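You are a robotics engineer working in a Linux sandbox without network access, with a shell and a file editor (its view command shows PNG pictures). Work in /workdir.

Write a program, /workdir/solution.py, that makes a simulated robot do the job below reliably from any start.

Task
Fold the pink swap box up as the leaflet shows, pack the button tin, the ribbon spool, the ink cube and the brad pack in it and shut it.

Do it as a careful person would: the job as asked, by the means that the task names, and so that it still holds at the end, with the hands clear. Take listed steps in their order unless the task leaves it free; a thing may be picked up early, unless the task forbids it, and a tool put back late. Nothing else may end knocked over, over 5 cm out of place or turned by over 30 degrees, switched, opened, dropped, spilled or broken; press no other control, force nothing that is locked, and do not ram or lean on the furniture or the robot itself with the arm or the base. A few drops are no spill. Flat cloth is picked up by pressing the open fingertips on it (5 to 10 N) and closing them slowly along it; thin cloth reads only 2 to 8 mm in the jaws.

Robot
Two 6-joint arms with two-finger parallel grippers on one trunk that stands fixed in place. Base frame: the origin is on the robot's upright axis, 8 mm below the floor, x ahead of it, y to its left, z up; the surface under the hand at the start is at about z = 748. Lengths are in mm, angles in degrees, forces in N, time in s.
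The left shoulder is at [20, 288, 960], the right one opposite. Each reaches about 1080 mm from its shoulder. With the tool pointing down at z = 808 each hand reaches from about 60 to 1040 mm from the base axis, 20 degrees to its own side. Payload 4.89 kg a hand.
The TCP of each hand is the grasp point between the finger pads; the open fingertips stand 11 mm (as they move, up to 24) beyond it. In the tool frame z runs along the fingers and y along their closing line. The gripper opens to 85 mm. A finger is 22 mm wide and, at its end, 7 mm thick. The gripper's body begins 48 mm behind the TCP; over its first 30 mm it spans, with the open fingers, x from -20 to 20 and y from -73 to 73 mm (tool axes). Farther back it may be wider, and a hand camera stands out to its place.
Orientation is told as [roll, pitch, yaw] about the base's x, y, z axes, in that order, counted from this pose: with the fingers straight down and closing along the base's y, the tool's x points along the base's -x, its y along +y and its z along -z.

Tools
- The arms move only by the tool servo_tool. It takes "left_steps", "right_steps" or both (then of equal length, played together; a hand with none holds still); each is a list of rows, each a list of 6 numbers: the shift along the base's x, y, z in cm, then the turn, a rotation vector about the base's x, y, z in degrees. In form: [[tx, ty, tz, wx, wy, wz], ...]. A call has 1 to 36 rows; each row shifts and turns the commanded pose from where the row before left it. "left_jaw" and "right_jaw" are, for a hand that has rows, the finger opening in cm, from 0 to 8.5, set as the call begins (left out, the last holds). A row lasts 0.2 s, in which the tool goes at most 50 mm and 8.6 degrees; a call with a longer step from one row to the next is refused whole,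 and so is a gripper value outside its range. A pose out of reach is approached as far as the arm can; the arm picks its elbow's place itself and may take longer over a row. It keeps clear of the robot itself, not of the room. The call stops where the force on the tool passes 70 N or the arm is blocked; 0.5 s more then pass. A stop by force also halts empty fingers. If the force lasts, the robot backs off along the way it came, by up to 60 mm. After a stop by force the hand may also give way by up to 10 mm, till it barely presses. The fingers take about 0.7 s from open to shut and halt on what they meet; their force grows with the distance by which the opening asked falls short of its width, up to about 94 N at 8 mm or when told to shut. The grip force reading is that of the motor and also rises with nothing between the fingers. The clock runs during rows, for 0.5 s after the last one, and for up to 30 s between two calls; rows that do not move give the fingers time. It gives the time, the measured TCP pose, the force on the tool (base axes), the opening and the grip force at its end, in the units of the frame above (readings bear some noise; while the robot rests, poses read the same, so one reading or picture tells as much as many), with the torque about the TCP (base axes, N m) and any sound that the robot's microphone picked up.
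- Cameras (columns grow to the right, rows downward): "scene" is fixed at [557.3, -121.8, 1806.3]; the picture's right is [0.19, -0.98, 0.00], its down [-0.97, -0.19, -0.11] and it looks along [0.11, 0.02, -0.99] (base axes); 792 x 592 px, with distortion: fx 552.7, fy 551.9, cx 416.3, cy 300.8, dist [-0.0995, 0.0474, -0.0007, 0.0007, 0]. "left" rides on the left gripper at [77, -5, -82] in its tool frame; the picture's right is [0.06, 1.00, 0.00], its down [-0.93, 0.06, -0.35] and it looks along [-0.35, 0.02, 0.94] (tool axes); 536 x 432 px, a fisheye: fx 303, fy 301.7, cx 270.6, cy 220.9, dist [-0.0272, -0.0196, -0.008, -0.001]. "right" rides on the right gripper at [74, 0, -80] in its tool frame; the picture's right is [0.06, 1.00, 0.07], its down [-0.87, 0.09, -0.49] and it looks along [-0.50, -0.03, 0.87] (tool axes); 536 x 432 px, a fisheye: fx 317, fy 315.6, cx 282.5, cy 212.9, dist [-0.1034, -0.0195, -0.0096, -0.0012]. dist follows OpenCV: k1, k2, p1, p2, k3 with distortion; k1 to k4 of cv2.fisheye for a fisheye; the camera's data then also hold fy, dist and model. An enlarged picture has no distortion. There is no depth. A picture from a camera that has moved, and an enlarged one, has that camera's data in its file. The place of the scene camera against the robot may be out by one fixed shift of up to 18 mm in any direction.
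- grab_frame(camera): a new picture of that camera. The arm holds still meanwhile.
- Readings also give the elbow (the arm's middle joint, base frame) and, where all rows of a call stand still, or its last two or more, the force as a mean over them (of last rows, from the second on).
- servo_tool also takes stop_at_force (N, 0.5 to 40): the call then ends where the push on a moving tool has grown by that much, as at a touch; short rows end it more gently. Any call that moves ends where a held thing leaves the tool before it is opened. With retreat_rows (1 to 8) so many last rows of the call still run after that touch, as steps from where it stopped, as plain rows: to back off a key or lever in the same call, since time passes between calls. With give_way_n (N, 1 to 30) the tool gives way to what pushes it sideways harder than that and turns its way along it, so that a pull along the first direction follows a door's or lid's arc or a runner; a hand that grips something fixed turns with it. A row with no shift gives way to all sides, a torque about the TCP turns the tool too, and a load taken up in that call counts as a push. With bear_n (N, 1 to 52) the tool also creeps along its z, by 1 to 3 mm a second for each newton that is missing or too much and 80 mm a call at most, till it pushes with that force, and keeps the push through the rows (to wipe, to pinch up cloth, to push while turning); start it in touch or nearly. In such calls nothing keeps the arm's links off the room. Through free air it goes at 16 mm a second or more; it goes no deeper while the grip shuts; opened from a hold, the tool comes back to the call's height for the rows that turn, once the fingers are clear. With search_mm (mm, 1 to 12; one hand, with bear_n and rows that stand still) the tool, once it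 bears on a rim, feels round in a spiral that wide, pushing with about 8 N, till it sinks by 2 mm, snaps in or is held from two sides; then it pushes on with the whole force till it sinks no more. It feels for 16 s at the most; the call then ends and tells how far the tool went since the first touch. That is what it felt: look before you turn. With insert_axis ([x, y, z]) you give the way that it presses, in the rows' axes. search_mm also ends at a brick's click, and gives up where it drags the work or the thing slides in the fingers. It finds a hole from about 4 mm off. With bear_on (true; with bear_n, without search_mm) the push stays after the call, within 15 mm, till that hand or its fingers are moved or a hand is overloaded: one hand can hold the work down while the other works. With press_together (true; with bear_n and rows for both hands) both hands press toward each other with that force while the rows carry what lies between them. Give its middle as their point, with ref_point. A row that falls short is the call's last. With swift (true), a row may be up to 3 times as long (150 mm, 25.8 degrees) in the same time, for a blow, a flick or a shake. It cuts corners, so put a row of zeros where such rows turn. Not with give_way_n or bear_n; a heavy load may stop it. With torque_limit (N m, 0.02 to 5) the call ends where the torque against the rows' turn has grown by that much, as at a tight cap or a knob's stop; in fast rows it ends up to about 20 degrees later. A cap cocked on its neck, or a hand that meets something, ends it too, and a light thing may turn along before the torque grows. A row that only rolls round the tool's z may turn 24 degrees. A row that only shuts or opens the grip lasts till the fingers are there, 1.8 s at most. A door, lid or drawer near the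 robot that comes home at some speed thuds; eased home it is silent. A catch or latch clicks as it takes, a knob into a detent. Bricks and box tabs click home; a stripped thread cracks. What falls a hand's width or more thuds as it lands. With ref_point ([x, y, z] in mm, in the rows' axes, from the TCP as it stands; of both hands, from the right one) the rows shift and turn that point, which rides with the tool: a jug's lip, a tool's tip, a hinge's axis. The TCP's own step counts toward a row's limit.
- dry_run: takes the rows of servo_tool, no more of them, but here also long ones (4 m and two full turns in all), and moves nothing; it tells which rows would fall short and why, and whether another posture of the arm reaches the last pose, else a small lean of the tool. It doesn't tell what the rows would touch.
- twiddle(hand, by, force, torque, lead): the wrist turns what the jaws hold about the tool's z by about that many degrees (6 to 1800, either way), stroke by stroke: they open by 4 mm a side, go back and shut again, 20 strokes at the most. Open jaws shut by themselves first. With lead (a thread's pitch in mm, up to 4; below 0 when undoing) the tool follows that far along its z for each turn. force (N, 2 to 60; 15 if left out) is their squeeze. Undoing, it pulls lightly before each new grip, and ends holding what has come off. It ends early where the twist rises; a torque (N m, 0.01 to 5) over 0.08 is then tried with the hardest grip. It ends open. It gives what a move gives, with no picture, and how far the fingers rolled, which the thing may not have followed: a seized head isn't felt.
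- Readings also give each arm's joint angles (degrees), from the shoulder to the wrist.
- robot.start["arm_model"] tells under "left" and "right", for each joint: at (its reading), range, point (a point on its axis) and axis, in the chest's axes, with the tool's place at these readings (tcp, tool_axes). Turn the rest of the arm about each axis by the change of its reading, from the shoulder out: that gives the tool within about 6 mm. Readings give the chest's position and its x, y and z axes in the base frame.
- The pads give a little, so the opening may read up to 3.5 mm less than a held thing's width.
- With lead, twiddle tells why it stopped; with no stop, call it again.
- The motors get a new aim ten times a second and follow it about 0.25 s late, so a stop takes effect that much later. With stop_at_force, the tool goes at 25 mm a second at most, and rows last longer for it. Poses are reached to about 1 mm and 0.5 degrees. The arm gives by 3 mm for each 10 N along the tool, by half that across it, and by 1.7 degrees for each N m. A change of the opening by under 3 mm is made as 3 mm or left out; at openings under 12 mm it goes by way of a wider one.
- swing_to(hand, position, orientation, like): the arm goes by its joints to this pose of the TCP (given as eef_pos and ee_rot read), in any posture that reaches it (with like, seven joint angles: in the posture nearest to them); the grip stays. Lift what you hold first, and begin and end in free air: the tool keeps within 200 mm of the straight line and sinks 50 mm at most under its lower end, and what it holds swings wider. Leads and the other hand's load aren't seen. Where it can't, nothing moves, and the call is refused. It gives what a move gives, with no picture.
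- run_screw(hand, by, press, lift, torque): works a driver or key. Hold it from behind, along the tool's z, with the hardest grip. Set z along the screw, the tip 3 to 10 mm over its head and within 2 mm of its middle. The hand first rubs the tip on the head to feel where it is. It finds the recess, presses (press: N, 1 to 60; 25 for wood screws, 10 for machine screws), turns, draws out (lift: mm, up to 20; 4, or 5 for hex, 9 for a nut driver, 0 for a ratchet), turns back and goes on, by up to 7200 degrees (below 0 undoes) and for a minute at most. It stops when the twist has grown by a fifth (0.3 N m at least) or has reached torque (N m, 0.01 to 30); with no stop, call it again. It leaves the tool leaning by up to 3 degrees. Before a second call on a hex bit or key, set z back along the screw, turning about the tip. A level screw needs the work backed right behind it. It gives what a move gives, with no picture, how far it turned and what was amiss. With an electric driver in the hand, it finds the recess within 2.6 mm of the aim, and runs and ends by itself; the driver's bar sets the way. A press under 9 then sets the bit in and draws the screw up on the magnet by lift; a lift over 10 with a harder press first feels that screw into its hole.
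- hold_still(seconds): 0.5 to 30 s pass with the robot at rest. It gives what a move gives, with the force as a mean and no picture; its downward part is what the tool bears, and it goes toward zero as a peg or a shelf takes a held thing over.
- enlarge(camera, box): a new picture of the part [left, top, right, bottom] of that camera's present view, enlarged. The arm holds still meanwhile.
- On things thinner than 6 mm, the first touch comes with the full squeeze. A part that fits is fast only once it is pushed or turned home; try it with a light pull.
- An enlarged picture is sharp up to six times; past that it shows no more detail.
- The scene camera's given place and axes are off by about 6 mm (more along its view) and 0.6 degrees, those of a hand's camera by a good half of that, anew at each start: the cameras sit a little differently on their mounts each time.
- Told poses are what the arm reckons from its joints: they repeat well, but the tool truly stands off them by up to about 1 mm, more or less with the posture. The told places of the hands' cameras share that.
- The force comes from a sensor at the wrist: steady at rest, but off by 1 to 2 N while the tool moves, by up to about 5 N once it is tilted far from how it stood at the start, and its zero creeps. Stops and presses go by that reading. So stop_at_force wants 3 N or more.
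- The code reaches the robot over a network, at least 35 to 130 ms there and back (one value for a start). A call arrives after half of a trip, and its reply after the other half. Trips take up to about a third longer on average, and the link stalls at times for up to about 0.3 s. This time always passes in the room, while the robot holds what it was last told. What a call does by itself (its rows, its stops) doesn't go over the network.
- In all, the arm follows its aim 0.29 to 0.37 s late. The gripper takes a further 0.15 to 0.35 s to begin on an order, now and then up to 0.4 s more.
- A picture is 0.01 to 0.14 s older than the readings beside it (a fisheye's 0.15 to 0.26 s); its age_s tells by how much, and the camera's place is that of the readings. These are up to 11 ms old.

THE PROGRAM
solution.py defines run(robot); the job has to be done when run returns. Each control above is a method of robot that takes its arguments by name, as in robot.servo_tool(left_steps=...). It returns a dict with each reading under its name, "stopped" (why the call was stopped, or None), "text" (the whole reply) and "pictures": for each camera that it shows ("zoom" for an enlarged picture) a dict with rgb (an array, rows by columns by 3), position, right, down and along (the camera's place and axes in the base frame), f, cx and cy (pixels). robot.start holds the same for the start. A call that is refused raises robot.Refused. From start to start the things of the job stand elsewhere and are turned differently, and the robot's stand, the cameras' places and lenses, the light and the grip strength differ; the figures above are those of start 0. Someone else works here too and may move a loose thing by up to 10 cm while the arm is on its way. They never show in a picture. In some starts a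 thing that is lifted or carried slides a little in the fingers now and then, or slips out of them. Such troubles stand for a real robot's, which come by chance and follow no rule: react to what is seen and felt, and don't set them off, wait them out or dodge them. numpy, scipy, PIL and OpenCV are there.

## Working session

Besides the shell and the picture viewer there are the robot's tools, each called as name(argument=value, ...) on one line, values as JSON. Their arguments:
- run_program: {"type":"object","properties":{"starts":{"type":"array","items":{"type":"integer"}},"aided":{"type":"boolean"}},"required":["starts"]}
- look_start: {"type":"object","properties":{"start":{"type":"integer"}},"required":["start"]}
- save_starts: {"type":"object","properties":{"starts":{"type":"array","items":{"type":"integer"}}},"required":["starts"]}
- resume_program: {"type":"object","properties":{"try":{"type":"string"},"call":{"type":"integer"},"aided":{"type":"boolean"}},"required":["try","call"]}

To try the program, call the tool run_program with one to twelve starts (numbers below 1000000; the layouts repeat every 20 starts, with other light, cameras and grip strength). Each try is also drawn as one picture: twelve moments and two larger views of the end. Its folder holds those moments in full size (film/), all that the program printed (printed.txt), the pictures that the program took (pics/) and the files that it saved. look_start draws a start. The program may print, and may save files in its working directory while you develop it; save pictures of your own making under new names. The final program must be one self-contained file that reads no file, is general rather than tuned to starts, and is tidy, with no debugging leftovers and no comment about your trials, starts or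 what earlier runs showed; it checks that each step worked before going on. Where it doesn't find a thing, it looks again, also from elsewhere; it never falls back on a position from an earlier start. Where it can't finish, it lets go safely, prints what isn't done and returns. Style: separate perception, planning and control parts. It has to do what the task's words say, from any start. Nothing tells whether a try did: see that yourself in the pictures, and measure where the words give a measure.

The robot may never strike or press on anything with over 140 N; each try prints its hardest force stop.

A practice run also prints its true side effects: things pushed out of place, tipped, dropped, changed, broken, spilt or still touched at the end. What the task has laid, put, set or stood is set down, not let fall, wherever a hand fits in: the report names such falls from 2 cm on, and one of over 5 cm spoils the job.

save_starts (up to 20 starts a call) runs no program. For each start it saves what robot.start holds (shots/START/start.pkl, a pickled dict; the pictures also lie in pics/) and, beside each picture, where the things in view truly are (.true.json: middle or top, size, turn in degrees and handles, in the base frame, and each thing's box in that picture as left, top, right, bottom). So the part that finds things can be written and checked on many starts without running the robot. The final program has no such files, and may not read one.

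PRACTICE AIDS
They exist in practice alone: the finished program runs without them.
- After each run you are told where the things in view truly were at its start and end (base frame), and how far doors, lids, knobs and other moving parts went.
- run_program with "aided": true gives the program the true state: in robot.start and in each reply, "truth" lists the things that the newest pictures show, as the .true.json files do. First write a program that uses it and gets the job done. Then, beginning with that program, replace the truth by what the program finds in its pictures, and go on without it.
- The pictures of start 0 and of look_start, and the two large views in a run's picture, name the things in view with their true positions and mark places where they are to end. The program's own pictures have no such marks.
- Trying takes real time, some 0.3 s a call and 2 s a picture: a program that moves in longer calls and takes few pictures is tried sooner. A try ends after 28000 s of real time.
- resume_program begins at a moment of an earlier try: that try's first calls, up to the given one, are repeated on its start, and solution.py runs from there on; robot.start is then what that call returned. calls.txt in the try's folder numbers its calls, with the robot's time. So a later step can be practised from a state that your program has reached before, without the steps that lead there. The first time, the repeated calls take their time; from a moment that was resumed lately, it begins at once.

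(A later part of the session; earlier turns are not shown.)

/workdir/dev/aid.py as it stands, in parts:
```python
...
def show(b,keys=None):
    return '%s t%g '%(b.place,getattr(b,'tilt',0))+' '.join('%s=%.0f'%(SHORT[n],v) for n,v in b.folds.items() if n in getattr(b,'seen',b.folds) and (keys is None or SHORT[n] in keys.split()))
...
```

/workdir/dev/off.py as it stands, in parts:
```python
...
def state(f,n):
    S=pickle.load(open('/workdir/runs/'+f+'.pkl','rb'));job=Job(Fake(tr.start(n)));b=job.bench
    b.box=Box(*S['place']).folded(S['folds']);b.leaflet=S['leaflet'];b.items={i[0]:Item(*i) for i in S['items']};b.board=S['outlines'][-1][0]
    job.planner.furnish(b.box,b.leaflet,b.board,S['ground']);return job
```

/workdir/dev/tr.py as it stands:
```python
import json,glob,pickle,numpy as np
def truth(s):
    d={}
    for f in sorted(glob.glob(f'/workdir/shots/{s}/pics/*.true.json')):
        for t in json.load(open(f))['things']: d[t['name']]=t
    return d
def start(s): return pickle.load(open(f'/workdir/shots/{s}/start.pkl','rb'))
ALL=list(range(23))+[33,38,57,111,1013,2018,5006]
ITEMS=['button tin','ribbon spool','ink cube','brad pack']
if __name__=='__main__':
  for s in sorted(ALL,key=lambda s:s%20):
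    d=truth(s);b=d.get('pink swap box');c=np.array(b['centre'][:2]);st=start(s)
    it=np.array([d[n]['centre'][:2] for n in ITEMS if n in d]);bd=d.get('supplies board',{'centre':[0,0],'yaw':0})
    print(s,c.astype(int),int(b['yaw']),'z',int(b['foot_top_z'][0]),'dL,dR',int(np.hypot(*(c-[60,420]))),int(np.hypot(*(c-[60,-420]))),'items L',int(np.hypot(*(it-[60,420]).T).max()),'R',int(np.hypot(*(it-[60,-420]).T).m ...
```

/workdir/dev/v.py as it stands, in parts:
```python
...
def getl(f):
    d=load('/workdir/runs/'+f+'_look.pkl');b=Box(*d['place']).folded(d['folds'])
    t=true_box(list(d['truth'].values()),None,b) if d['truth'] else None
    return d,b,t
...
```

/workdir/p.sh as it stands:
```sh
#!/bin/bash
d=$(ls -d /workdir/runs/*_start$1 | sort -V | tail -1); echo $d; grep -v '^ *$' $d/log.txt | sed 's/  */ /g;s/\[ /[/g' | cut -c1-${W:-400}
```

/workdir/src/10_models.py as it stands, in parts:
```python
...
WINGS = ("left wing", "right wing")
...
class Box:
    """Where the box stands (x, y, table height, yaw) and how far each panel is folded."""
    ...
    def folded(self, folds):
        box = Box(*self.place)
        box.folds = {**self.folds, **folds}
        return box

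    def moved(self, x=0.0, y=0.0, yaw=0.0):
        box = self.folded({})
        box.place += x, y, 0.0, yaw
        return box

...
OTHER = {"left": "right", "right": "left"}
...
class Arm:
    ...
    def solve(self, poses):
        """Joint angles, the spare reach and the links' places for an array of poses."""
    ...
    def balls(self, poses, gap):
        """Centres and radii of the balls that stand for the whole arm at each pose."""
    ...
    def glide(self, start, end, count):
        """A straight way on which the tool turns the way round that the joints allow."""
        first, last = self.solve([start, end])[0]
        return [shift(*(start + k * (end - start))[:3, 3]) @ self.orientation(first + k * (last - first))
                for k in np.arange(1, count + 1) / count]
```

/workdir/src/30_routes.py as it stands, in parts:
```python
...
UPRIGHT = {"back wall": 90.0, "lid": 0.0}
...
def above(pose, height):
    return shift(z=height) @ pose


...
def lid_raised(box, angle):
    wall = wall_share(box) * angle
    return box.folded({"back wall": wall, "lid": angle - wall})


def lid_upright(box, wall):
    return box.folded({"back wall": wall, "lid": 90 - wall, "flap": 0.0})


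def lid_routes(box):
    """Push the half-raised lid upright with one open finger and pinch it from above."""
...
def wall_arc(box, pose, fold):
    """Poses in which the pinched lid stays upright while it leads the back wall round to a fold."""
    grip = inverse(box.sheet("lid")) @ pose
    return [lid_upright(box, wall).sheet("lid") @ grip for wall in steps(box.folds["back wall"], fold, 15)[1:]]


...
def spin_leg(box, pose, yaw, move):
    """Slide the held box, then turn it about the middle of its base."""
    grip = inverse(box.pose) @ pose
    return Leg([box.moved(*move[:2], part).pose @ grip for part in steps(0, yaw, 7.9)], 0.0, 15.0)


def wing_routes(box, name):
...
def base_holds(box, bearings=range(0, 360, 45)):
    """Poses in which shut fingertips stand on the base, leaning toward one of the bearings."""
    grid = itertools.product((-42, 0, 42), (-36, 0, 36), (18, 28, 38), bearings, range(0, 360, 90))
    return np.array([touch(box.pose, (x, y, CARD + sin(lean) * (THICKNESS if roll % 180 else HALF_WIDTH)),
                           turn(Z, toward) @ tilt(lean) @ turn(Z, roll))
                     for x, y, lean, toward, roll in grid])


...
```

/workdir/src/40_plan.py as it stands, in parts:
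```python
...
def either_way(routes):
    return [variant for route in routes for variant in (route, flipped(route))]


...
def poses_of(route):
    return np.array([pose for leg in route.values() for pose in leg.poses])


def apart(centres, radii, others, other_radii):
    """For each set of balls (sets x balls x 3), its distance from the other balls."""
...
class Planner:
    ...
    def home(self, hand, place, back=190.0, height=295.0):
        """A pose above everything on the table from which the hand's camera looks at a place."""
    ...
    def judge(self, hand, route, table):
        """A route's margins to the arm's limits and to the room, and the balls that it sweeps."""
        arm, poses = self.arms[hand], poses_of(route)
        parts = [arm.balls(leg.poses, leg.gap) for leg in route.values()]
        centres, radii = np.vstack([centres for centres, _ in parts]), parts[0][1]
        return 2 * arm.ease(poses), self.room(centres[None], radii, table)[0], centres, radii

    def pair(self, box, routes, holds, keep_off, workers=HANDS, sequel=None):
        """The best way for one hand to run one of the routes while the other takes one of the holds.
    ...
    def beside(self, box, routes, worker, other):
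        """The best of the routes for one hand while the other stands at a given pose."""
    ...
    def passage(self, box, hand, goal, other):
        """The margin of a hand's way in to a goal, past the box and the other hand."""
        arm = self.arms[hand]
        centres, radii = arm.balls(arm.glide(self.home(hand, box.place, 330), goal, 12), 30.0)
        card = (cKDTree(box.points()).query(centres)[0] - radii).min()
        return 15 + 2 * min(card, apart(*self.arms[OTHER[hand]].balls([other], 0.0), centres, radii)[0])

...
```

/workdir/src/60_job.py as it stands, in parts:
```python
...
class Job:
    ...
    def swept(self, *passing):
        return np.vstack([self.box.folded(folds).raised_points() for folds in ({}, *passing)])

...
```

```bash
cd /workdir && cat src/10_models.py; cat dev/off.py dev/res.py; sed -n 250,268p runs/061_start58/calls.txt | cut -c1-260
```

```text
# ======================================================================================
# Model of the box
# ======================================================================================

CARD = 3.0
SIDES = ("left side", "right side")
EARS = ("left front ear", "left back ear", "right front ear", "right back ear")
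WINGS = ("left wing", "right wing")
FRONT = ("front wall", "wall top", "inner wall")
TRAY = SIDES + EARS + FRONT

# In the flat blank x runs to its right side and y to the lid, from the middle of the base.
# A panel leaves its hinge along its bearing and ends at its length.
Panel = namedtuple("Panel", "parent hinge bearing length outline")


def blank_panels():
    def mirrored(points):
        return [(-x, y) for x, y in reversed(points)]

    middle = {
        "base": (None, 0.0, 0, 0.0, [(91.5, -81.5), (91.5, 81.5)]),
        "front wall": ("base", -81.5, -90, 50.2, [(92.5, -131.7), (92.5, -81.5)]),
        "wall top": ("front wall", -131.7, -90, 6.6, [(89.0, -138.3), (89.5, -131.7)]),
        "inner wall": ("wall top", -138.3, -90, 47.2, [(85.4, -185.5), (89.0, -138.3)]),
        "back wall": ("base", 81.5, 90, 50.3, [(92.5, 81.5), (92.5, 131.8)]),
        "lid": ("back wall", 131.8, 90, 152.8, [(87.0, 131.8), (87.0, 284.6)]),
        "flap": ("lid", 284.6, 90, 42.2, [(82.5, 284.6), (70.0, 326.8)]),
    }
    ear = [(95.5, 78.3), (139.7, 78.3), (139.7, 118.5), (129.5, 137.4), (95.5, 137.4)]
    wing = [(87.0, 138.0), (96.0, 139.3), (103.5, 144.0), (111.0, 153.0), (121.0, 168.0),
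            (129.2, 184.0), (129.2, 261.5), (87.0, 279.0)]
    side = [(91.5, -78.3), (141.8, -78.3), (141.8, 78.3), (91.5, 78.3)]
    paired = {
        "side": ("base", (91.5, 0.0), 0, 50.3, side),
        "front ear": ("side", (91.5, -78.3), -90, 59.1, [(x, -y) for x, y in reversed(ear)]),
        "back ear": ("side", (91.5, 78.3), 90, 59.1, ear),
        "wing": ("lid", (87.0, 220.0), 0, 42.2, wing),
    }
    panels = {name: Panel(parent, (0.0, y), bearing, length, np.array(half + mirrored(half)))
              for name, (parent, y, bearing, length, half) in middle.items()}
    for name, (parent, (x, y), bearing, length, outline) in paired.items():
        left, right = SIDES if parent == "side" else (parent, parent)
        panels["left " + name] = Panel(left, (-x, y), 180 - bearing, length,
                                       np.array(mirrored(outline)))
        panels["right " + name] = Panel(right, (x, y), bearing, length, np.array(outline))
    return panels


PANELS = blank_panels()


def on_panel(name, points, margin=0.0):
    """Which points of the flat blank lie on this panel."""
    return outside(PANELS[name].outline, points) <= margin


def panel_points(name, stride=12.0):
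    corners = PANELS[name].outline
    low, high = corners.min(axis=0), corners.max(axis=0)
    grid = np.mgrid[low[0]:high[0]:stride, low[1]:high[1]:stride].reshape(2, -1).T
    points = np.vstack([grid[on_panel(name, grid, -stride / 3)], along_outline(corners, stride)])
    return np.column_stack([points, np.zeros(len(points))])


PANEL_POINTS = {name: panel_points(name) for name in PANELS}
HINGES = {name: shift(*panel.hinge) @ turn(Z, panel.bearing) for name, panel in PANELS.items()}


class Box:
    """Where the box stands (x, y, table height, yaw) and how far each panel is folded."""

    def __init__(self, x, y, z, yaw):
        self.place = np.array([x, y, z, yaw], float)
        self.folds = {name: 0.0 for name in PANELS if name != "base"}

    @property
    def pose(self):
        return shift(*self.place[:3]) @ turn(Z, self.place[3])

    def folded(self, folds):
        box = Box(*self.place)
        box.folds = {**self.folds, **folds}
        return box

    def moved(self, x=0.0, y=0.0, yaw=0.0):
        box = self.folded({})
        box.place += x, y, 0.0, yaw
        return box

    def hinge(self, name):
        """A panel's hinge: x as the unfolded panel would lie, y along the crease, z inside."""
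        return self.sheet(PANELS[name].parent) @ HINGES[name]

    def sheet(self, name):
        """The pose that carries a panel's middle plane from the flat blank to where it is."""
        if name == "base":
            return self.pose @ shift(z=CARD / 2)
        return self.hinge(name) @ turn(Y, -self.folds[name]) @ inverse(HINGES[name])

    def reach(self, name, radius=None):
        """How far out from the base and how high a panel's end, or a point on its way, stands."""
        point = carry(self.sheet(name) @ HINGES[name], (radius or PANELS[name].length) * X)
        while PANELS[name].parent != "base":
            name = PANELS[name].parent
        out, _, height = carry(inverse(self.hinge(name)), point)
        return out, height + CARD / 2

    def points(self, names=PANELS):
        return np.vstack([carry(self.sheet(name), PANEL_POINTS[name]) for name in names])

    def raised_points(self):
        points = self.points()
        return points[points[:, 2] > self.place[2] + 2 * CARD]


# ======================================================================================
# Model of the arms
# ======================================================================================

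HANDS = ("left", "right")
OTHER = {"left": "right", "right": "left"}
OPEN = 85.0
HALF_WIDTH, THICKNESS = 11.0, 7.0
FINGER_BALLS, HAND_BALLS = 6, 13


def fingertip(gap):
    """How far the fingertips stand beyond the TCP at this opening."""
    return float(np.interp(gap, [0, 20, 40, 60, 75, 85], [23.7, 23.9, 22.2, 18.8, 14.8, 11.0]))


def gripper_balls(gap):
    """Balls (x, y, z, radius) in the tool frame that stand for the gripper and the last link."""
    tip = fingertip(gap)
    finger = [(gap / 2 + 2, tip - 11, 11), (gap / 2 + 3, tip - 28, 11), (gap / 2 + 17, tip - 54, 20),
              (42 + gap / 8, -58, 22)]
    balls = [(0, side * y, z, radius) for y, z, radius in finger for side in (-1, 1)]
    balls += [(78, 0, -92, 26), (45, 0, -100, 20), (-45, 0, -92, 22)]
    balls += [(0, 0, z, 42) for z in (-85, -120, -160, -200, -240, -270)]
    return np.array(balls, float)


class Arm:
    """Kinematics of one six-joint arm in its elbow-up posture; the right mirrors the left."""

    UPPER, FORE, OFFSET, WRIST, TOOL, TRUNK = 425.0, 392.0, 133.7, 100.0, 242.0, 190.0

    def __init__(self, hand, start):
        model = start["arm_model"][hand]
        self.shoulder = np.add(start["chest position"], model["point"][0])
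        self.limits = np.delete(np.array(model["range"]), 2, axis=0)
        self.mirror = np.array([1.0, 1.0 if hand == "left" else -1.0, 1.0])

    def solve(self, poses):
        """Joint angles, the spare reach and the links' places for an array of poses."""
        poses = np.asarray(poses)
        along, camera = poses[..., :3, 2] * self.mirror, poses[..., :3, 0] * self.mirror
        wrist = (poses[..., :3, 3] - self.shoulder) * self.mirror - self.TOOL * along
        radius = np.maximum(np.hypot(wrist[..., 0], wrist[..., 1]), self.OFFSET)
        swing = -atan2(wrist[..., 1], wrist[..., 0]) - np.degrees(np.arcsin(self.OFFSET / radius))
        ahead = np.stack([cos(swing), -sin(swing), 0 * swing], axis=-1)
        across = np.cross(Z, ahead)
        link = unit(np.cross(along, across))
        knee = wrist - self.WRIST * link
        out, up = (knee * ahead).sum(-1), knee[..., 2]
        span = np.hypot(out, up)
        bend = (span ** 2 - self.UPPER ** 2 - self.FORE ** 2) / (2 * self.UPPER * self.FORE)
        bend = np.degrees(np.arccos(np.clip(bend, -1, 1)))
        rise = atan2(out, up) - atan2(self.FORE * sin(bend), self.UPPER + self.FORE * cos(bend))
        nod = rise + bend + atan2(link[..., 2], (link * ahead).sum(-1))
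        wag = np.degrees(np.arccos(np.clip(-(along * across).sum(-1), -1, 1)))
        roll = atan2((np.cross(link, camera) * along).sum(-1), -(link * camera).sum(-1))
        spare = np.minimum(self.UPPER + self.FORE - span, radius - self.TRUNK)
        elbow = self.UPPER * (sin(rise)[..., None] * ahead + cos(rise)[..., None] * Z)
        joints = np.stack([swing, rise, bend, nod, wag, roll], axis=-1)
        return joints, spare, (elbow, knee, link, across)

    def orientation(self, joints):
        swing, rise, bend, nod, wag, roll = joints
        pose = (turn(Z, -swing) @ turn(Y, rise + bend - nod) @ turn(X, wag - 90) @ turn(Z, roll)
                @ DOWN)
        flip = np.diag([*self.mirror, 1.0])
        return flip @ pose @ flip

    def ease(self, poses):
        """The least margin (mm or degrees) to the arm's limits along a path; below 0 it fails."""
        joints, spare, _ = self.solve(poses)
        margin = np.minimum(joints - self.limits[:, 0], self.limits[:, 1] - joints).min(axis=-1) - 4
        margin = np.minimum(margin, 72 - np.abs(joints[..., 4] - 90))
        margin = np.minimum(margin, spare - 8).min(axis=-1)
        leap = np.abs(np.diff(joints, axis=-2, prepend=joints[..., :1, :])).max(axis=(-1, -2))
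        return np.where(leap > 150, np.minimum(margin, -50.0), margin)

    def balls(self, poses, gap):
        """Centres and radii of the balls that stand for the whole arm at each pose."""
        poses = np.asarray(poses)
        elbow, knee, link, across = self.solve(poses)[2]
        end = knee + self.OFFSET * across
        links = [(knee + d * link, 42) for d in (50, 0, -25)]
        links += [(knee + d * across, 42) for d in (60, 110, 155)]
        links += [(end + (elbow - end) * k / 7 - 7 * across, 44 + 3 * k) for k in range(1, 8)]
        links += [(elbow * k / 4 - 138 * across, 70) for k in range(5)]
        centres = np.stack([centre for centre, _ in links], axis=-2) * self.mirror + self.shoulder
        own = gripper_balls(gap)
        hand = np.einsum("...ij,kj->...ki", poses[..., :3, :3], own[:, :3]) + poses[..., None, :3, 3]
        return (np.concatenate([hand, centres], axis=-2),
                np.concatenate([own[:, 3], [radius for _, radius in links]]))

    def glide(self, start, end, count):
        """A straight way on which the tool turns the way round that the joints allow."""
        first, last = self.solve([start, end])[0]
        return [shift(*(start + k * (end - start))[:3, 3]) @ self.orientation(first + k * (last - first))
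                for k in np.arange(1, count + 1) / count]


import sys,glob,os;sys.path.insert(0,'/workdir/dev')
for f in sorted(glob.glob('/workdir/src/*.py'))+['/workdir/dev/aid.py']: exec(compile(open(f).read(),f,'exec'))
import tr
class Fake:
    def __init__(s,st): s.start=st
def start_views(n):
    st=tr.start(n);rig=Rig(Fake(st));m={c:np.zeros(6) for c in st['pictures']}
    return [View(c,p,rig.balls(),m) for c,p in st['pictures'].items()],true_box(list(tr.truth(n).values())),rig
def tile(ims,cols,name='/workdir/dev/m.png'):
    ims=[np.clip(i,0,255).astype('uint8') for i in ims];ims=[np.dstack([i]*3) if i.ndim==2 else i for i in ims];ims+=[0*ims[0]]*(-len(ims)%cols)
    cv2.imwrite(name,np.vstack([np.hstack(ims[i:i+cols]) for i in range(0,len(ims),cols)])[...,::-1])
def load(f):
    d=pickle.load(open(f,'rb'));vs=[]
    for v in d['views']:
        w=View(v['camera'],dict(v['picture'],rgb=cv2.imdecode(v['picture']['rgb'],1)),v['balls'],d['mounts']);w.tell_pink(v['pink']);vs.append(w)
    d['views']=vs;return d
def state(f,n):
    S=pickle.load(open('/workdir/runs/'+f+'.pkl','rb'));job=Job(Fake(tr.start(n)));b=job.bench
    b.box=Box(*S['place']).folded(S['folds']);b.leaflet=S['leaflet'];b.items={i[0]:Item(*i) for i in S['items']};b.board=S['outlines'][-1][0]
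    job.planner.furnish(b.box,b.leaflet,b.board,S['ground']);return job
import base64
def resume(robot):
    S=pickle.loads(base64.b64decode(SAVED));patch_start(robot)
    robot.start['pictures']={c:dict(p,rgb=np.zeros(p['rgb'],'uint8')) for c,p in S['first'].items()}
    job=STATE['job']=Job(Spy(robot));b=job.bench;e=b.eyes;STATE['step']=S['step']
    e.mounts.update(S['mounts']);e.pinks=S['pinks'];e.first_poses=S['poses'];b.box=Box(*S['place']).folded(S['folds']);b.leaflet=S['leaflet'];b.items={i[0]:Item(*i) for i in S['items']}
    b.board=S['outlines'][-1][0];job.planner.furnish(b.box,b.leaflet,b.board,S['ground']);job.unsure=[];b.settled=S.get('settled',set(TRAY) if S['step']>10 else set());job.sides=S.get('sides',SIDES)
    job.todo=list(job.steps())[S['step']:];return job
def verbose(keys):
    def after(s,r,*a):
        b=STATE['job'].box;t=tbox(b);log('\n   c%d'%s.robot.calls,*['%s%s F%s g%.0f/%.0f'%(h[0],carry(inverse(b.pose)@s.pose(h),(0,0,fingertip(s.gap(h)))).round().astype(int),(b.pose[:3,:3].T@s.force(h)).round().astype(int),s.gap(h),s.now[h+'_grasp_force']) for h in a[0]],t and show(t,keys).split(']')[1],s.heard,end='')
    spy(Rig,'play',after)
def run(robot):
    try: main(resume(robot))
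    except Exception:
        import traceback;log(traceback.format_exc()[-700:])
250 448.2 s servo_tool
251 449.4 s servo_tool
252 454.0 s hold_still
253 455.9 s servo_tool
254 457.4 s servo_tool
255 459.6 s servo_tool
256 459.7 s enlarge
257 459.8 s enlarge
258 467.5 s servo_tool
259 469.0 s servo_tool
260 471.1 s servo_tool
261 472.5 s servo_tool
262 475.0 s servo_tool
263 475.9 s servo_tool
264 477.3 s servo_tool
265 478.2 s servo_tool
266 481.4 s servo_tool
267 481.5 s enlarge
268 481.6 s enlarge
```

```bash
cd /workdir && cat mock.sh dev/mock.py; for s in 57 28; do W=700 ./p.sh $s | sed -n '/raise_back t/,/pack button/p;/# shut/,$p' | grep -v '# pack'; done
```

```text
#!/bin/bash
export OMP_NUM_THREADS=1 OPENBLAS_NUM_THREADS=1; cd /workdir
echo ${@:-$(seq 0 19)} | xargs -n1 -P2 python3 dev/mock2.py 2>&1 | grep -v "^ " | tail -40 | sort -sn
import sys;sys.path[:0]=['/workdir','/workdir/dev']
import numpy as np
from scipy.spatial.transform import Rotation
import tr
class Mock:
    class Refused(Exception): pass
    def __init__(s,S,n):
        s.S=S;s.start=tr.start(n);s.start['truth']=list(tr.truth(n).values());s.r=dict(s.start,text='',stopped=None);s.rig=S.Rig(s);s.worst=99;s.calls=0
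    def servo_tool(s,swift=False,**a):
        S=s.S;k=3 if swift else 1;P={h:[s.rig.aims[h]] for h in S.HANDS};s.calls+=1
        for h in S.HANDS:
            rows=a.get(h+'_steps')
            if not rows: continue
            assert len(rows)<=36;n=len(rows);P[h]=[]
            for r in rows:
                assert np.linalg.norm(r[:3])<=5*k and np.linalg.norm(r[3:])<=8.6*k,r
                p=S.turn(r[3:])@s.rig.aims[h];p[:3,3]=s.rig.aims[h][:3,3]+np.array(r[:3])*10;s.rig.aims[h]=p;P[h].append(p)
            e=s.rig.arms[h].ease(P[h])
            if e<-3: print('   !!ease',h,e)
            s.r[h+'_eef_pos']=p[:3,3];s.r[h+'_ee_rot']=Rotation.from_matrix((p@S.DOWN)[:3,:3]).as_euler('xyz',degrees=True)
            if h+'_jaw' in a: assert 0<=a[h+'_jaw']<=8.5;s.r[h+'_opening']=a[h+'_jaw']*10
        (c,r),(d,q)=[s.rig.arms[h].balls(P[h],s.r[h+'_opening']) for h in S.HANDS]
        g=(np.linalg.norm(c[:,:,None]-d[:,None],axis=-1)-r[:,None]-q).min()
        if g<5: print('   !!gap %.0f'%g)
        s.r['t']+=n*.2+.6;return dict(s.r)
    def hold_still(s,seconds): s.r['t']+=seconds;return dict(s.r)
    def grab_frame(s,camera): return dict(s.r)
    def enlarge(s,camera,box): return dict(s.r,pictures={'zoom':s.start['pictures']['scene']})
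if __name__=='__main__':
    import solution as S
    seq=iter([{'left side':91,'right side':90,'front wall':89.5,'wall top':81,'inner wall':98,**dict.fromkeys(S.EARS,88)},{'back wall':28,'lid':6},{'back wall':42,'lid':8,'flap':66},{'flap':100},{}])
    def look(s):
        s.rig.travel({h:s.plan.home(h,s.box.place) for h in S.HANDS});s.box=s.box.folded(next(seq));print('look',s.box.place,s.rig.now['t'])
    S.Exp.look=look;S.Exp.rep=lambda *a:0
    S.run(Mock(S,int(sys.argv[1])))
# raise_back t=357 c195 gl 0.8 0.81 press r 28N feel -1.6mm 3.1N feel -0.5mm 8.3N dwell 1N 30N l: [0 0 0] 
 L18 0.89 fw=90 wt=90 iw=90 bw=2 l=26 f=-2 lfe=90 rfe=90 lw=-3
# shape_lid t=393 c215 gl 1.6 0.91 press r 29N l: [2 1 2] tow 6.3mm -4N dwell 4N 30N l=16 bw=78
 L19 0.89 bw=48 l=43
 spin -255 [0. 0.] l: [0 -1 0] dwell 3N 2N lw=155 r: [2 2 -1] 
 L20 0.94 f=2 lw=91
 spin 120 [0. 0.] l: [-1 0 0] dwell 3N 6N rw=155 r: [2 0 -1] 
 L21 err [-0.4 2. -1.1 0.2] 0.92 bw=44 l=46 lw=112(+21) rw=78(-13)
 spin 120 [0. 0.] l: [0 1 0] 
 L22 0.87 bw=49 l=40 f=4(+4) lw=91 rw=91
 press r 28N dwell 6N 28N f=116 l=18 bw=9 l: [0 -3 -1] 
 L23 0.86 bw=22 l=27 f=64
# shut t=638 c342 
 L32 0.88 
 gl 1.2 0.78 press r 10N l:near+raise [1 3 3] t0 bw=39 l=54 lbe=88 rbe=88 l:swing [0 3 3] t0 bw=87 l=65 f=62 lbe=89 rbe=89 r:near+bend [-2 -6 2] t0 bw=84 l=68 f=110 lbe=89 rbe=89 r:away [-2 -2 0] t0 bw=86 l=80 f=92 lbe=89 rbe=89 l:down [0 1 2] t0 bw=88 l=92 f=88 lbe=90 rbe=90 r:press [-2 -1 1] t0 bw=88 l=95 f=85 lbe=90 rbe=90 l:leave [1 0 0] t0 l=95 f=85 r:leave [-1 -1 0] t0 bw=88 l=95 f=85 lbe=90 rbe=90 dwell 1N 1N f=85 bw=88 l=95
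 L33 0.84 bw=86 l=94 f=64(-21)
real 925.6916551589966
# raise_back t=334 c191 room [-15. 0.] gl 0.9 0.88 l: [0 0 0] 
 L18 0.97 fw=90 wt=90 iw=90 lfe=90 rfe=90
 gl 1.2 0.85 press l 28N feel 0.0mm 2.3N feel -2.0mm 6.3N dwell 28N 2N r: [0 0 1] 
 L19 0.96 l=27
# shape_lid t=377 c220 gl 0.7 0.96 press l 28N r: [0 1 2] tow 5.6mm -3N dwell 29N 4N f=-5 l=19 bw=76
 L20 0.88 bw=50 l=39 f=1 rw=-2
 spin 45 [0. 0.] r: [0 0 0] dwell 3N 3N lw=155 l: [2 1 3] 
 L21 0.95 bw=46 l=44 lw=98(+8)
 spin -135 [0. 0.] r: [0 0 0] dwell 5N 4N rw=154 l: [-1 0 4] 
 L22 0.83 bw=48 l=42 f=-3 lw=92 rw=90
 spin -90 [0. 0.] r: [1 1 1] 
 L23 0.86 bw=46 l=46 rw=93
 press l 31N dwell 32N 5N f=117 l=12 r: [0 1 1] 
 L24 0.89 bw=25 l=23 f=64 lw=90 rw=90
# shut t=597 c345 
 L33 0.92 
 gl 0.9 0.73 press r 16N l:near+raise [-1 2 4] t0 bw=46 l=50 lbe=87 rbe=88 l:swing [-1 0 4] t0 bw=87 l=65 f=64 lbe=89 rbe=90 r:near+bend [-1 -5 2] t0 bw=84 l=68 f=110 lbe=89 rbe=89 r:away [1 0 0] t0 bw=87 l=80 f=93 lbe=89 rbe=90 l:down [-1 2 3] t0 bw=90 l=90 f=91 lbe=90 rbe=90 r:press [1 0 2] t0 bw=90 l=92 f=88 lbe=90 rbe=90 l:leave [0 0 1] t0 l=94 f=86 r:leave [0 0 1] t0 bw=88 l=95 f=85 lbe=90 rbe=90 dwell 1N 1N f=85 bw=88 l=95
 L34 0.86 bw=89 l=89(-6)
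real 898.4403283596039
```

```bash
cd /workdir && for d in runs/*; do [ -f $d/log.txt ] && grep -A2 '# raise_back' $d/log.txt | tr '\n' ' ' | grep -o 'dwell[^#]*' | head -1 | sed "s/  */ /g;s|^|$(basename $d) |" | cut -c1-170; done; cat dev/mock2.py
```

```text
030_start0 dwell 0N 30N bw=49 l: [ 0 -1 -1] L17 [-0.2 0.4 -1.1 -0.1] 0.91 fw=88(-2) wt=89(+9) iw=100 bw=19 l=24 f=4(+3) ls=91 rs=90 lfe=84(-6) rfe=84(-6) lbe=89(+2) rbe=8
040_start13 dwell 2N 24N bw=68 iw=91 wt=88 l=32 l: [ 0 1 -1] 
051_start34 dwell 1N 33N bw=70 l: [0 1 0] 
052_start25 dwell 0N 31N bw=61 lbe=88 l: [0 0 0] L20 0.88 wt=90 bw=26 l=16 f=4 lfe=90 rfe=90 lw=2 rw=-2 
052_start37 dwell 1N 24N wt=87 bw=67 l: [-1 0 0] L18 0.89 wt=90 iw=90 bw=29 l=11 lfe=90 rfe=90 rw=-3 
052_start9 dwell 1N 30N bw=46 l: [-1 -1 0] 
056_start9 dwell 1N 29N l=26 l: [-1 -1 0] 
057_start9 dwell 1N 27N l: [-1 -1 0] 
061_start26 dwell 29N 1N r: [ 0 0 -1] -- 
061_start28 dwell 28N 2N r: [0 0 1] 
061_start57 dwell 1N 30N l: [0 0 0] L18 0.89 fw=90 wt=90 iw=90 bw=2 l=26 f=-2 lfe=90 rfe=90 lw=-3 
061_start58 dwell 25N 1N iw=86 wt=93 r: [ 0 0 -1] L18 0.89 fw=90 wt=90 iw=90 bw=2 l=22 rs=90 lfe=90 rfe=90 
exec(open('/workdir/dev/off.py').read())
class Mock:
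    class Refused(Exception): pass
    def __init__(s,n):
        s.start=tr.start(n);s.r=dict(s.start,text='',stopped=None);s.rig=Rig(s);s.calls=0;s.log={};s.pics=0;s.sw=[]
    def bad(s,k,v,lim):
        if v<lim and os.environ.get('V'):
            import traceback;print('  ',k,round(v),[f.name for f in traceback.extract_stack()][2:-3],[(s.rig.aims[h][:3,3]-s.job.box.place[:3]).round() for h in HANDS],s.job.box.place.round())
        if v<lim: s.log[k]=min(s.log.get(k,99),round(v))
    def servo_tool(s,swift=False,**a):
        k=3 if swift else 1;P={h:[s.rig.aims[h]] for h in HANDS};s.calls+=1
        for h in HANDS:
            rows=a.get(h+'_steps')
            if not rows: continue
            assert len(rows)<=36;n=len(rows);P[h]=[]
            for r in rows:
                assert np.linalg.norm(r[:3])<=5*k and np.linalg.norm(r[3:])<=8.6*k,r
                for _ in range(k):
                    p=turn(r[3:],1/k)@s.rig.aims[h];p[:3,3]=s.rig.aims[h][:3,3]+np.array(r[:3])*10/k;s.rig.aims[h]=p;P[h].append(p)
            s.bad('ease',float(s.rig.arms[h].ease(P[h])),-2)
            s.r[h+'_eef_pos']=p[:3,3];s.r[h+'_ee_rot']=Rotation.from_matrix((p@DOWN)[:3,:3]).as_euler('xyz',degrees=True)
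            if h+'_jaw' in a: assert 0<=a[h+'_jaw']<=8.5;s.r[h+'_opening']=a[h+'_jaw']*10
        (c,r),(d,q)=B=[s.rig.arms[h].balls(P[h],s.r[h+'_opening']) for h in HANDS]
        s.bad('arms'+'T'*swift,(np.linalg.norm(c[:,:,None]-d[:,None],axis=-1)-r[:,None]-q).min(),5)
        for h,(c,r) in zip(HANDS,B):
            s.sw.append((s.stepname,h,swift,c.astype('f4'),r,s.job.box.place.copy(),dict(s.job.box.folds)))
            if s.job.planner.obstacles: s.bad('obst',(s.job.planner.obstacles.query(c)[0]-r).min(),3)
            if swift and len(P[h])>1: s.bad('cardT',(cKDTree(s.job.box.points()).query(c)[0]-r).min(),8)
        s.r['t']+=n*.2+.7;return dict(s.r)
    def hold_still(s,seconds): s.r['t']+=seconds;return dict(s.r)
def go(n):
    m=Mock(n);job=m.job=Job(m);b=job.bench;T=tr.truth(n);b.find_blank();first=b.eyes.first['scene'];out=[]
    def grab(*a): m.pics+=1;return first
    b.eyes.grab=grab;G=globals();G['track_box']=lambda box,*a:box;b.glance=lambda h:np.eye(4)
    def survey(*a):
        b.park();b.leaflet=find_leaflet(first,b.box)
        for k in SUPPLIES: b.items[k]=Item(k,np.array([*T[k]['centre'][:2],b.table+6]),T[k]['yaw'])
        return first
    def cal():
        h=job.planner.nearest(b.box.place);b.look()
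        for y in (-85,85): b.go({h:job.planner.overhead(h,b.box.place,y),OTHER[h]:job.planner.home(OTHER[h],b.box.place,330)})
    b.survey=survey;b.calibrate=cal
    def spot(k,v,c,half): b.items[k]=b.items[k]._replace(place=np.array([*c[:2],b.table+6]));return b.items[k]
    b.spot=spot;R=job.rig;R.heard='click';R.feel=lambda *a:np.zeros(3);R.holding=lambda h:True;R.gap=lambda h:max(2.9,m.r[h+'_opening'])
    R.press=lambda h,p,d:R.move({h:[p]});R.tow=lambda h,w,f:(R.move({h:w}),w[-1])[1]
    for nm in ('take_places','make_room','spin'):
        def w(f,nm):
            def g(*a):
                y=job.box.place.copy();r=f(*a);d=job.box.place-y
                if nm!='make_room' or d.any(): out.append('%s%.0f'%(r.worker[0],r.score) if nm=='take_places' else 'D%s'%(d[:3]@job.box.pose[:3,:2]).round().astype(int) if nm=='make_room' else 'S%.0f'%d[3])
                return r
            return g
        setattr(job,nm,w(getattr(job,nm),nm))
    f=job.planner.fetch
    def fetch(*a): r=f(*a);out.append('F%s%.0f'%((r.worker or '-')[0],r.score));return r
    job.planner.fetch=fetch;t=time.time()
    for i,(name,step) in enumerate(job.steps()):
        m.stepname=name
        try: step(0)
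        except Blocked as e: out.append('BLOCKED(%s %s)'%(name,e));break
        if m.log: out.append('!%d%s'%(i,m.log));m.log={}
    pickle.dump(dict(sw=m.sw,ground=job.planner.ground,outlines=job.planner.outlines),open('/tmp/sw%d.pkl'%n,'wb'))
    print(n,' '.join(out).replace("'",''),'| t=%.0f calls=%d pics=%d cpu=%.0f'%(m.r['t'],m.calls,m.pics,time.time()-t),flush=True)
for n in sys.argv[1:]: go(int(n))
```

```bash
cd /workdir; ls runs/052_start9 | grep -v pkl; for d in 051_start34 052_start9 052_start25 052_start37 056_start9 057_start9; do echo == $d; sed -n '/# raise_back/,/# shape_lid/p' runs/$d/log.txt | grep -v '^ *$' | sed 's/  */ /g' | cut -c1-200 | head -8; done
```

```text
calls.txt
film
film.png
log.txt
pics
printed.txt
solution.py
== 051_start34
# raise_back t=345 c185 room [-45. -15.] gl 1.2 0.73 l: [0 0 0] 
 L18 0.86 wt=90 iw=90 lfe=90 rfe=90
 gl 1.1 0.96 press r 32N feel 0.0mm 3.5N feel 0.0mm 7.4N dwell 1N 33N bw=70 l: [0 1 0] 
 L19 0.83 bw=28 l=11 f=6 lw=3
# shape_lid t=391 c213 gl 1.3 0.84 press r 32N l: [-2 3 3] 
== 052_start9
# raise_back t=332 c175 room [-75. -15.] gl 1.0 0.80 l: [ 1 -1 2] 
 L19 0.93 wt=90 iw=90 lfe=90 rfe=90
 gl 1.5 0.95 press r 28N feel 1.2mm 3.4N feel -0.1mm 5.8N dwell 1N 30N bw=46 l: [-1 -1 0] 
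 L20 0.91 bw=16 l=26
# shape_lid t=380 c206 gl 0.9 0.85 press r 30N l: [-3 1 0] 
== 052_start25
# raise_back t=373 c186 gl 0.9 0.96 press r 30N feel 0.0mm 3.1N feel -1.0mm 7.0N dwell 0N 31N bw=61 lbe=88 l: [0 0 0] 
 L20 0.88 wt=90 bw=26 l=16 f=4 lfe=90 rfe=90 lw=2 rw=-2
# shape_lid t=406 c203 gl 0.9 0.87 press r 27N l: [2 2 4] 
== 052_start37
# raise_back t=350 c189 gl 0.7 0.96 press r 24N feel 0.0mm 2.5N feel -1.1mm 6.9N dwell 1N 24N wt=87 bw=67 l: [-1 0 0] 
 L18 0.89 wt=90 iw=90 bw=29 l=11 lfe=90 rfe=90 rw=-3
# shape_lid t=384 c206 gl 0.7 0.86 press r 24N l: [0 4 8] 
== 056_start9
# raise_back t=332 c0 room [-75. -15.] gl 1.0 0.77 l: [0 0 2] 
 L1 0.92 fw=90 wt=90 iw=90 ls=90 rs=90 lfe=90 rfe=90 lbe=85 rbe=85
 gl 2.0 0.93 press r 28N feel 1.0mm 3.2N feel 2.0mm 8.5N dwell 1N 29N l=26 l: [-1 -1 0] 
 L2 0.92 bw=2 l=27 f=-3
# shape_lid t=378 c30 gl 1.1 0.95 press r 28N l: [0 2 0] 
== 057_start9
# raise_back t=324 c175 room [-75. -15.] gl 0.1 0.74 l: [1 0 1] 
 L19 0.94 wt=90 iw=90 ls=90 lfe=90 rfe=90
 gl 1.9 0.91 press r 26N feel 0.0mm 2.7N feel 0.0mm 6.5N dwell 1N 27N l: [-1 -1 0] 
 L20 0.94 bw=9 l=38
# shape_lid t=367 c203 gl 2.1 0.87 press r 28N l: [-2 1 0] 
```

```bash
cd /workdir && for d in 052_start9 056_start9 057_start9; do echo == $d; sed -n '/^def back_routes/,/^def wall_share\|^def lid_raised/p' runs/$d/solution.py | head -14; done; diff <(sed -n '/^def walk_route/,/^def side_routes/p' runs/052_start9/solution.py) <(sed -n '/^def walk_route/,/^def side_routes/p' solution.py); tail -12 runs/056_start9/solution.py | cut -c1-200
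```

```text
== 052_start9
def back_routes(box):
    floor = box.hinge("back wall") @ shift(z=-CARD / 2)
    way = ((8, 243), (15, 244.5), (25, 246), (35, 247), (50, 248), (65, 248), (76, 245), (85, 240),
           (93, 236))
    for hand in (1, -1):
        route, finger = walk_route(floor, 245.8, 60.0, 12.0, hand)
        arc = [finger(radius * cos(angle), radius * sin(angle), 14) for angle, radius in way]
        yield {**route,
               "raise": Leg(arc, 60.0, 20.0, 4.0, 2.0),
               "leave": Leg(arc[-2:3:-1] + [finger(215, 140), finger(245, 150), finger(245, 220)], 60.0)}


def lid_routes(box):
    """Push the half-raised lid upright with one open finger and pinch it from above."""
== 056_start9
def back_routes(box):
    """Lift the flap's edge on an arc that draws in, since the card bends at two creases on the way."""
    floor, (out, height) = box.hinge("back wall") @ shift(z=-CARD / 2), box.reach("flap")
    way = ((8, 243), (15, 244), (25, 243.5), (35, 242), (50, 239), (65, 234), (76, 229), (85, 225), (93, 222))
    for hand in (1, -1):
        route, finger = walk_route(floor, 245.8, 60.0, 12.0, hand)
        arc = [finger(radius * cos(angle), radius * sin(angle), 14) for angle, radius in way
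               if radius * cos(angle) < out - 4]
        if height > 20:
            route = {"near": Leg([finger(out + 14, height + 80), finger(out + 14, height, 16)], 60.0)}
        yield {**route,
               "raise": Leg(arc, 60.0, 20.0, 4.0, 2.0),
               "leave": Leg(arc[-2:-6:-1] + [finger(215, 135), finger(245, 150), finger(245, 220)], 60.0)}

== 057_start9
def back_routes(box):
    """Lift the flap's edge on an arc that draws in, since the card bends at two creases on the way."""
    floor, (out, height) = box.hinge("back wall") @ shift(z=-CARD / 2), box.reach("flap")
    way = ((8, 243), (15, 244), (25, 243.5), (35, 242), (50, 239), (65, 234), (76, 229), (85, 225), (93, 222))
    for hand in (1, -1):
        route, finger = walk_route(floor, 245.8, 60.0, 12.0, hand)
        arc = [finger(radius * cos(angle), radius * sin(angle), 14) for angle, radius in way
               if radius * cos(angle) < out - 4]
        if height > 20:
            route = {"near": Leg([finger(out + 14, height + 80), finger(out + 14, height, 16)], 60.0)}
        yield {**route,
               "raise": Leg(arc, 60.0, 20.0, 4.0, 2.0),
               "leave": Leg(arc[-2:-6:-1] + [finger(215, 135), finger(245, 150), finger(245, 220)], 60.0)}

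        import traceback;log(traceback.format_exc()[-700:])
def slow_swing(job):
    R=job.rig;_f=R.follow
    def follow(h,route,*names):
        if 'swing' in names:
            _f(h,route,'near','right');P=route['swing'].poses
            for part in (P[:2],P[2:3],P[3:]): _f(h,{'s':route['swing']._replace(poses=part)},'s')
        else: _f(h,route,*names)
    R.follow=follow
def main(job):
    slow_swing(job)
    for k in (0,1,-1): job.attempt(job.todo[k][1])
```

```bash
cd /workdir && cat dev/v.py dev/ed.py | head -40; ls runs/061_start58/pics | sed -n '1,400p' | grep -E '^25[0-9]|^26' ; cat runs/061_start58/pics/257*json | head -c 900
```

```text
exec(open('/workdir/dev/off.py').read())
def draw(v,b,col=(0,255,0),im=None,names=PANELS):
    im=v.picture['rgb'].copy() if im is None else im
    for n in names:
        P=carry(b.sheet(n),np.pad(along_outline(PANELS[n].outline,10),((0,0),(0,1))))
        cv2.polylines(im,[np.clip(v.project(P),-3000,3000).astype(np.int32)],True,col,1)
    return im
def getl(f):
    d=load('/workdir/runs/'+f+'_look.pkl');b=Box(*d['place']).folded(d['folds'])
    t=true_box(list(d['truth'].values()),None,b) if d['truth'] else None
    return d,b,t
def fit(im,w=480,h=390):
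    s=min(w/im.shape[1],h/im.shape[0]);im=cv2.resize(im,None,fx=s,fy=s,interpolation=cv2.INTER_AREA);o=np.zeros((h,w,3),'uint8');o[:min(h,im.shape[0]),:min(w,im.shape[1])]=im[:h,:w];return o
def edit(f,*pairs):
    import glob
    f,=glob.glob('/workdir/src/'+f+'*') if '/' not in f else [f]
    s=open(f).read()
    for p in pairs:
        if len(p)==2:
            assert s.count(p[0])==1,(s.count(p[0]),p[0]);s=s.replace(*p)
        else:
            assert s.count(p[0])==1,(s.count(p[0]),p[0]);i=s.index(p[0]);j=s.index(p[1],i) if p[1] else len(s);s=s[:i]+p[2]+s[j:]
    open(f,'w').write(s)
250_right.json
250_right.png
259_zoom.json
259_zoom.png
260_zoom.json
260_zoom.png
261_zoom.json
261_zoom.png
263_left.json
263_left.png
264_right.json
264_right.pngcat: 'runs/061_start58/pics/257*json': No such file or directory
```

```bash
cd /workdir && cat > /tmp/b.py <<'E'
exec(open('/workdir/dev/v.py').read())
job=state('061_start58/state_236',58);P=job.planner;box=job.box
st=P.pair(box,either_way(lid_routes(box)),base_holds(box),job.swept(UPRIGHT));hand=st.worker
held=lid_raised(box,90);hold=st.route['pinch'].poses[0]
top=wall_arc(held,hold,90)[-1];bal=46+held.folds['back wall']/4
pose=wall_arc(lid_upright(held,90),above(top,6),bal)[-1]
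d,b,t=getl('061_start58/021');print(hand,show(t,'bw l f'),b.place)
box=lid_upright(Box(*t.place).folded(b.folds),39);worker=OTHER[hand];wing=WINGS[0]
move=np.array([-15,-15,0.])
for yaw in range(-300,301,15):
    leg=spin_leg(box,pose,yaw,move);reach,score,_,_=P.judge(hand,{'s':leg},box.place[2])
    if reach<=0: continue
    bb=box.moved(*move[:2],yaw);p=leg.poses[-1]
    s=P.beside(bb,either_way(wing_routes(bb,wing)),worker,p);goal=s.route['near'].poses[0]
    arm=P.arms[worker];home=P.home(worker,bb.place,330);c,r=arm.balls(arm.glide(home,goal,12),30.)
    oc,orr=P.arms[hand].balls([p],0.)
    home0=P.home(worker,box.place,330);hc,hr=arm.balls([home0],85.);sc,sr=P.arms[hand].balls(leg.poses,0.)
    print(yaw,'reach %.0f room %.0f beside %.0f passage %.0f'%(reach,score,s.score,P.passage(bb,worker,goal,p)),'spin-vs-home %.0f'%apart(sc,sr,hc,hr).min(),apart(c,r,oc,orr).round() if yaw==-90 else '')
    if yaw==-90:
        print(home[:3,3],goal[:3,3],p[:3,3],arm.solve([home,goal])[0],P.arms[hand].solve([p])[0])
        c,r=arm.balls(poses_of(s.route),0.);print(apart(c,r,oc,orr).round())
E
python3 /tmp/b.py; sed -n 257,264p runs/061_start58/calls.txt; ls runs/061_start58/film
```

```text
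right [708.4 103.4 732.  150.2] t1 bw=40 l=50 f=-0 [701.3  97.4 731.2 150.4]
-90 reach 28 room 142 beside 16 passage -81 spin-vs-home inf [103.  77.  40.  -5. -36. -21. -23. -48. -44.   3.  33.  56.]
[ 424.3  285.8 1027. ] [453.5 -18.  907.8] [590.2 150.5 933.8] [[ -5.4 -24.6 130.5 118.6  81.9 -32.1]
 [ 54.5  39.7  82.8  80.6 145.5  47.4]] [[ 37.2  42.5  61.8 104.4  90.  157.1]]
[56. 50. 48. 47. 46. 43. 39. 34. 31. 26. 19. 18. 21. 24. 29. 23. 19. 21. 31. 34.]
-75 reach 60 room 142 beside -28 passage -121 spin-vs-home inf 
-60 reach 94 room 142 beside -96 passage -126 spin-vs-home inf 
-45 reach 128 room 142 beside -265 passage -126 spin-vs-home inf 
-30 reach 144 room 142 beside -398 passage -162 spin-vs-home inf 
-15 reach 144 room 142 beside -495 passage -126 spin-vs-home inf 
0 reach 144 room 142 beside -552 passage -74 spin-vs-home inf 
15 reach 141 room 141 beside -573 passage -30 spin-vs-home inf 
30 reach 130 room 141 beside -572 passage 18 spin-vs-home inf 
45 reach 116 room 141 beside -531 passage 72 spin-vs-home inf 
60 reach 100 room 141 beside -452 passage 89 spin-vs-home inf 
75 reach 80 room 141 beside -334 passage 101 spin-vs-home inf 
90 reach 56 room 141 beside -179 passage 110 spin-vs-home inf 
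105 reach 5 room 141 beside 8 passage 120 spin-vs-home inf 
257 459.8 s enlarge
258 467.5 s servo_tool
259 469.0 s servo_tool
260 471.1 s servo_tool
261 472.5 s servo_tool
262 475.0 s servo_tool
263 475.9 s servo_tool
264 477.3 s servo_tool
00_0s.png
01_36s.png
02_62s.png
03_96s.png
04_147s.png
05_191s.png
06_269s.png
07_335s.png
08_467s.png
09_647s.png
10_720s.png
11_841s.png
```

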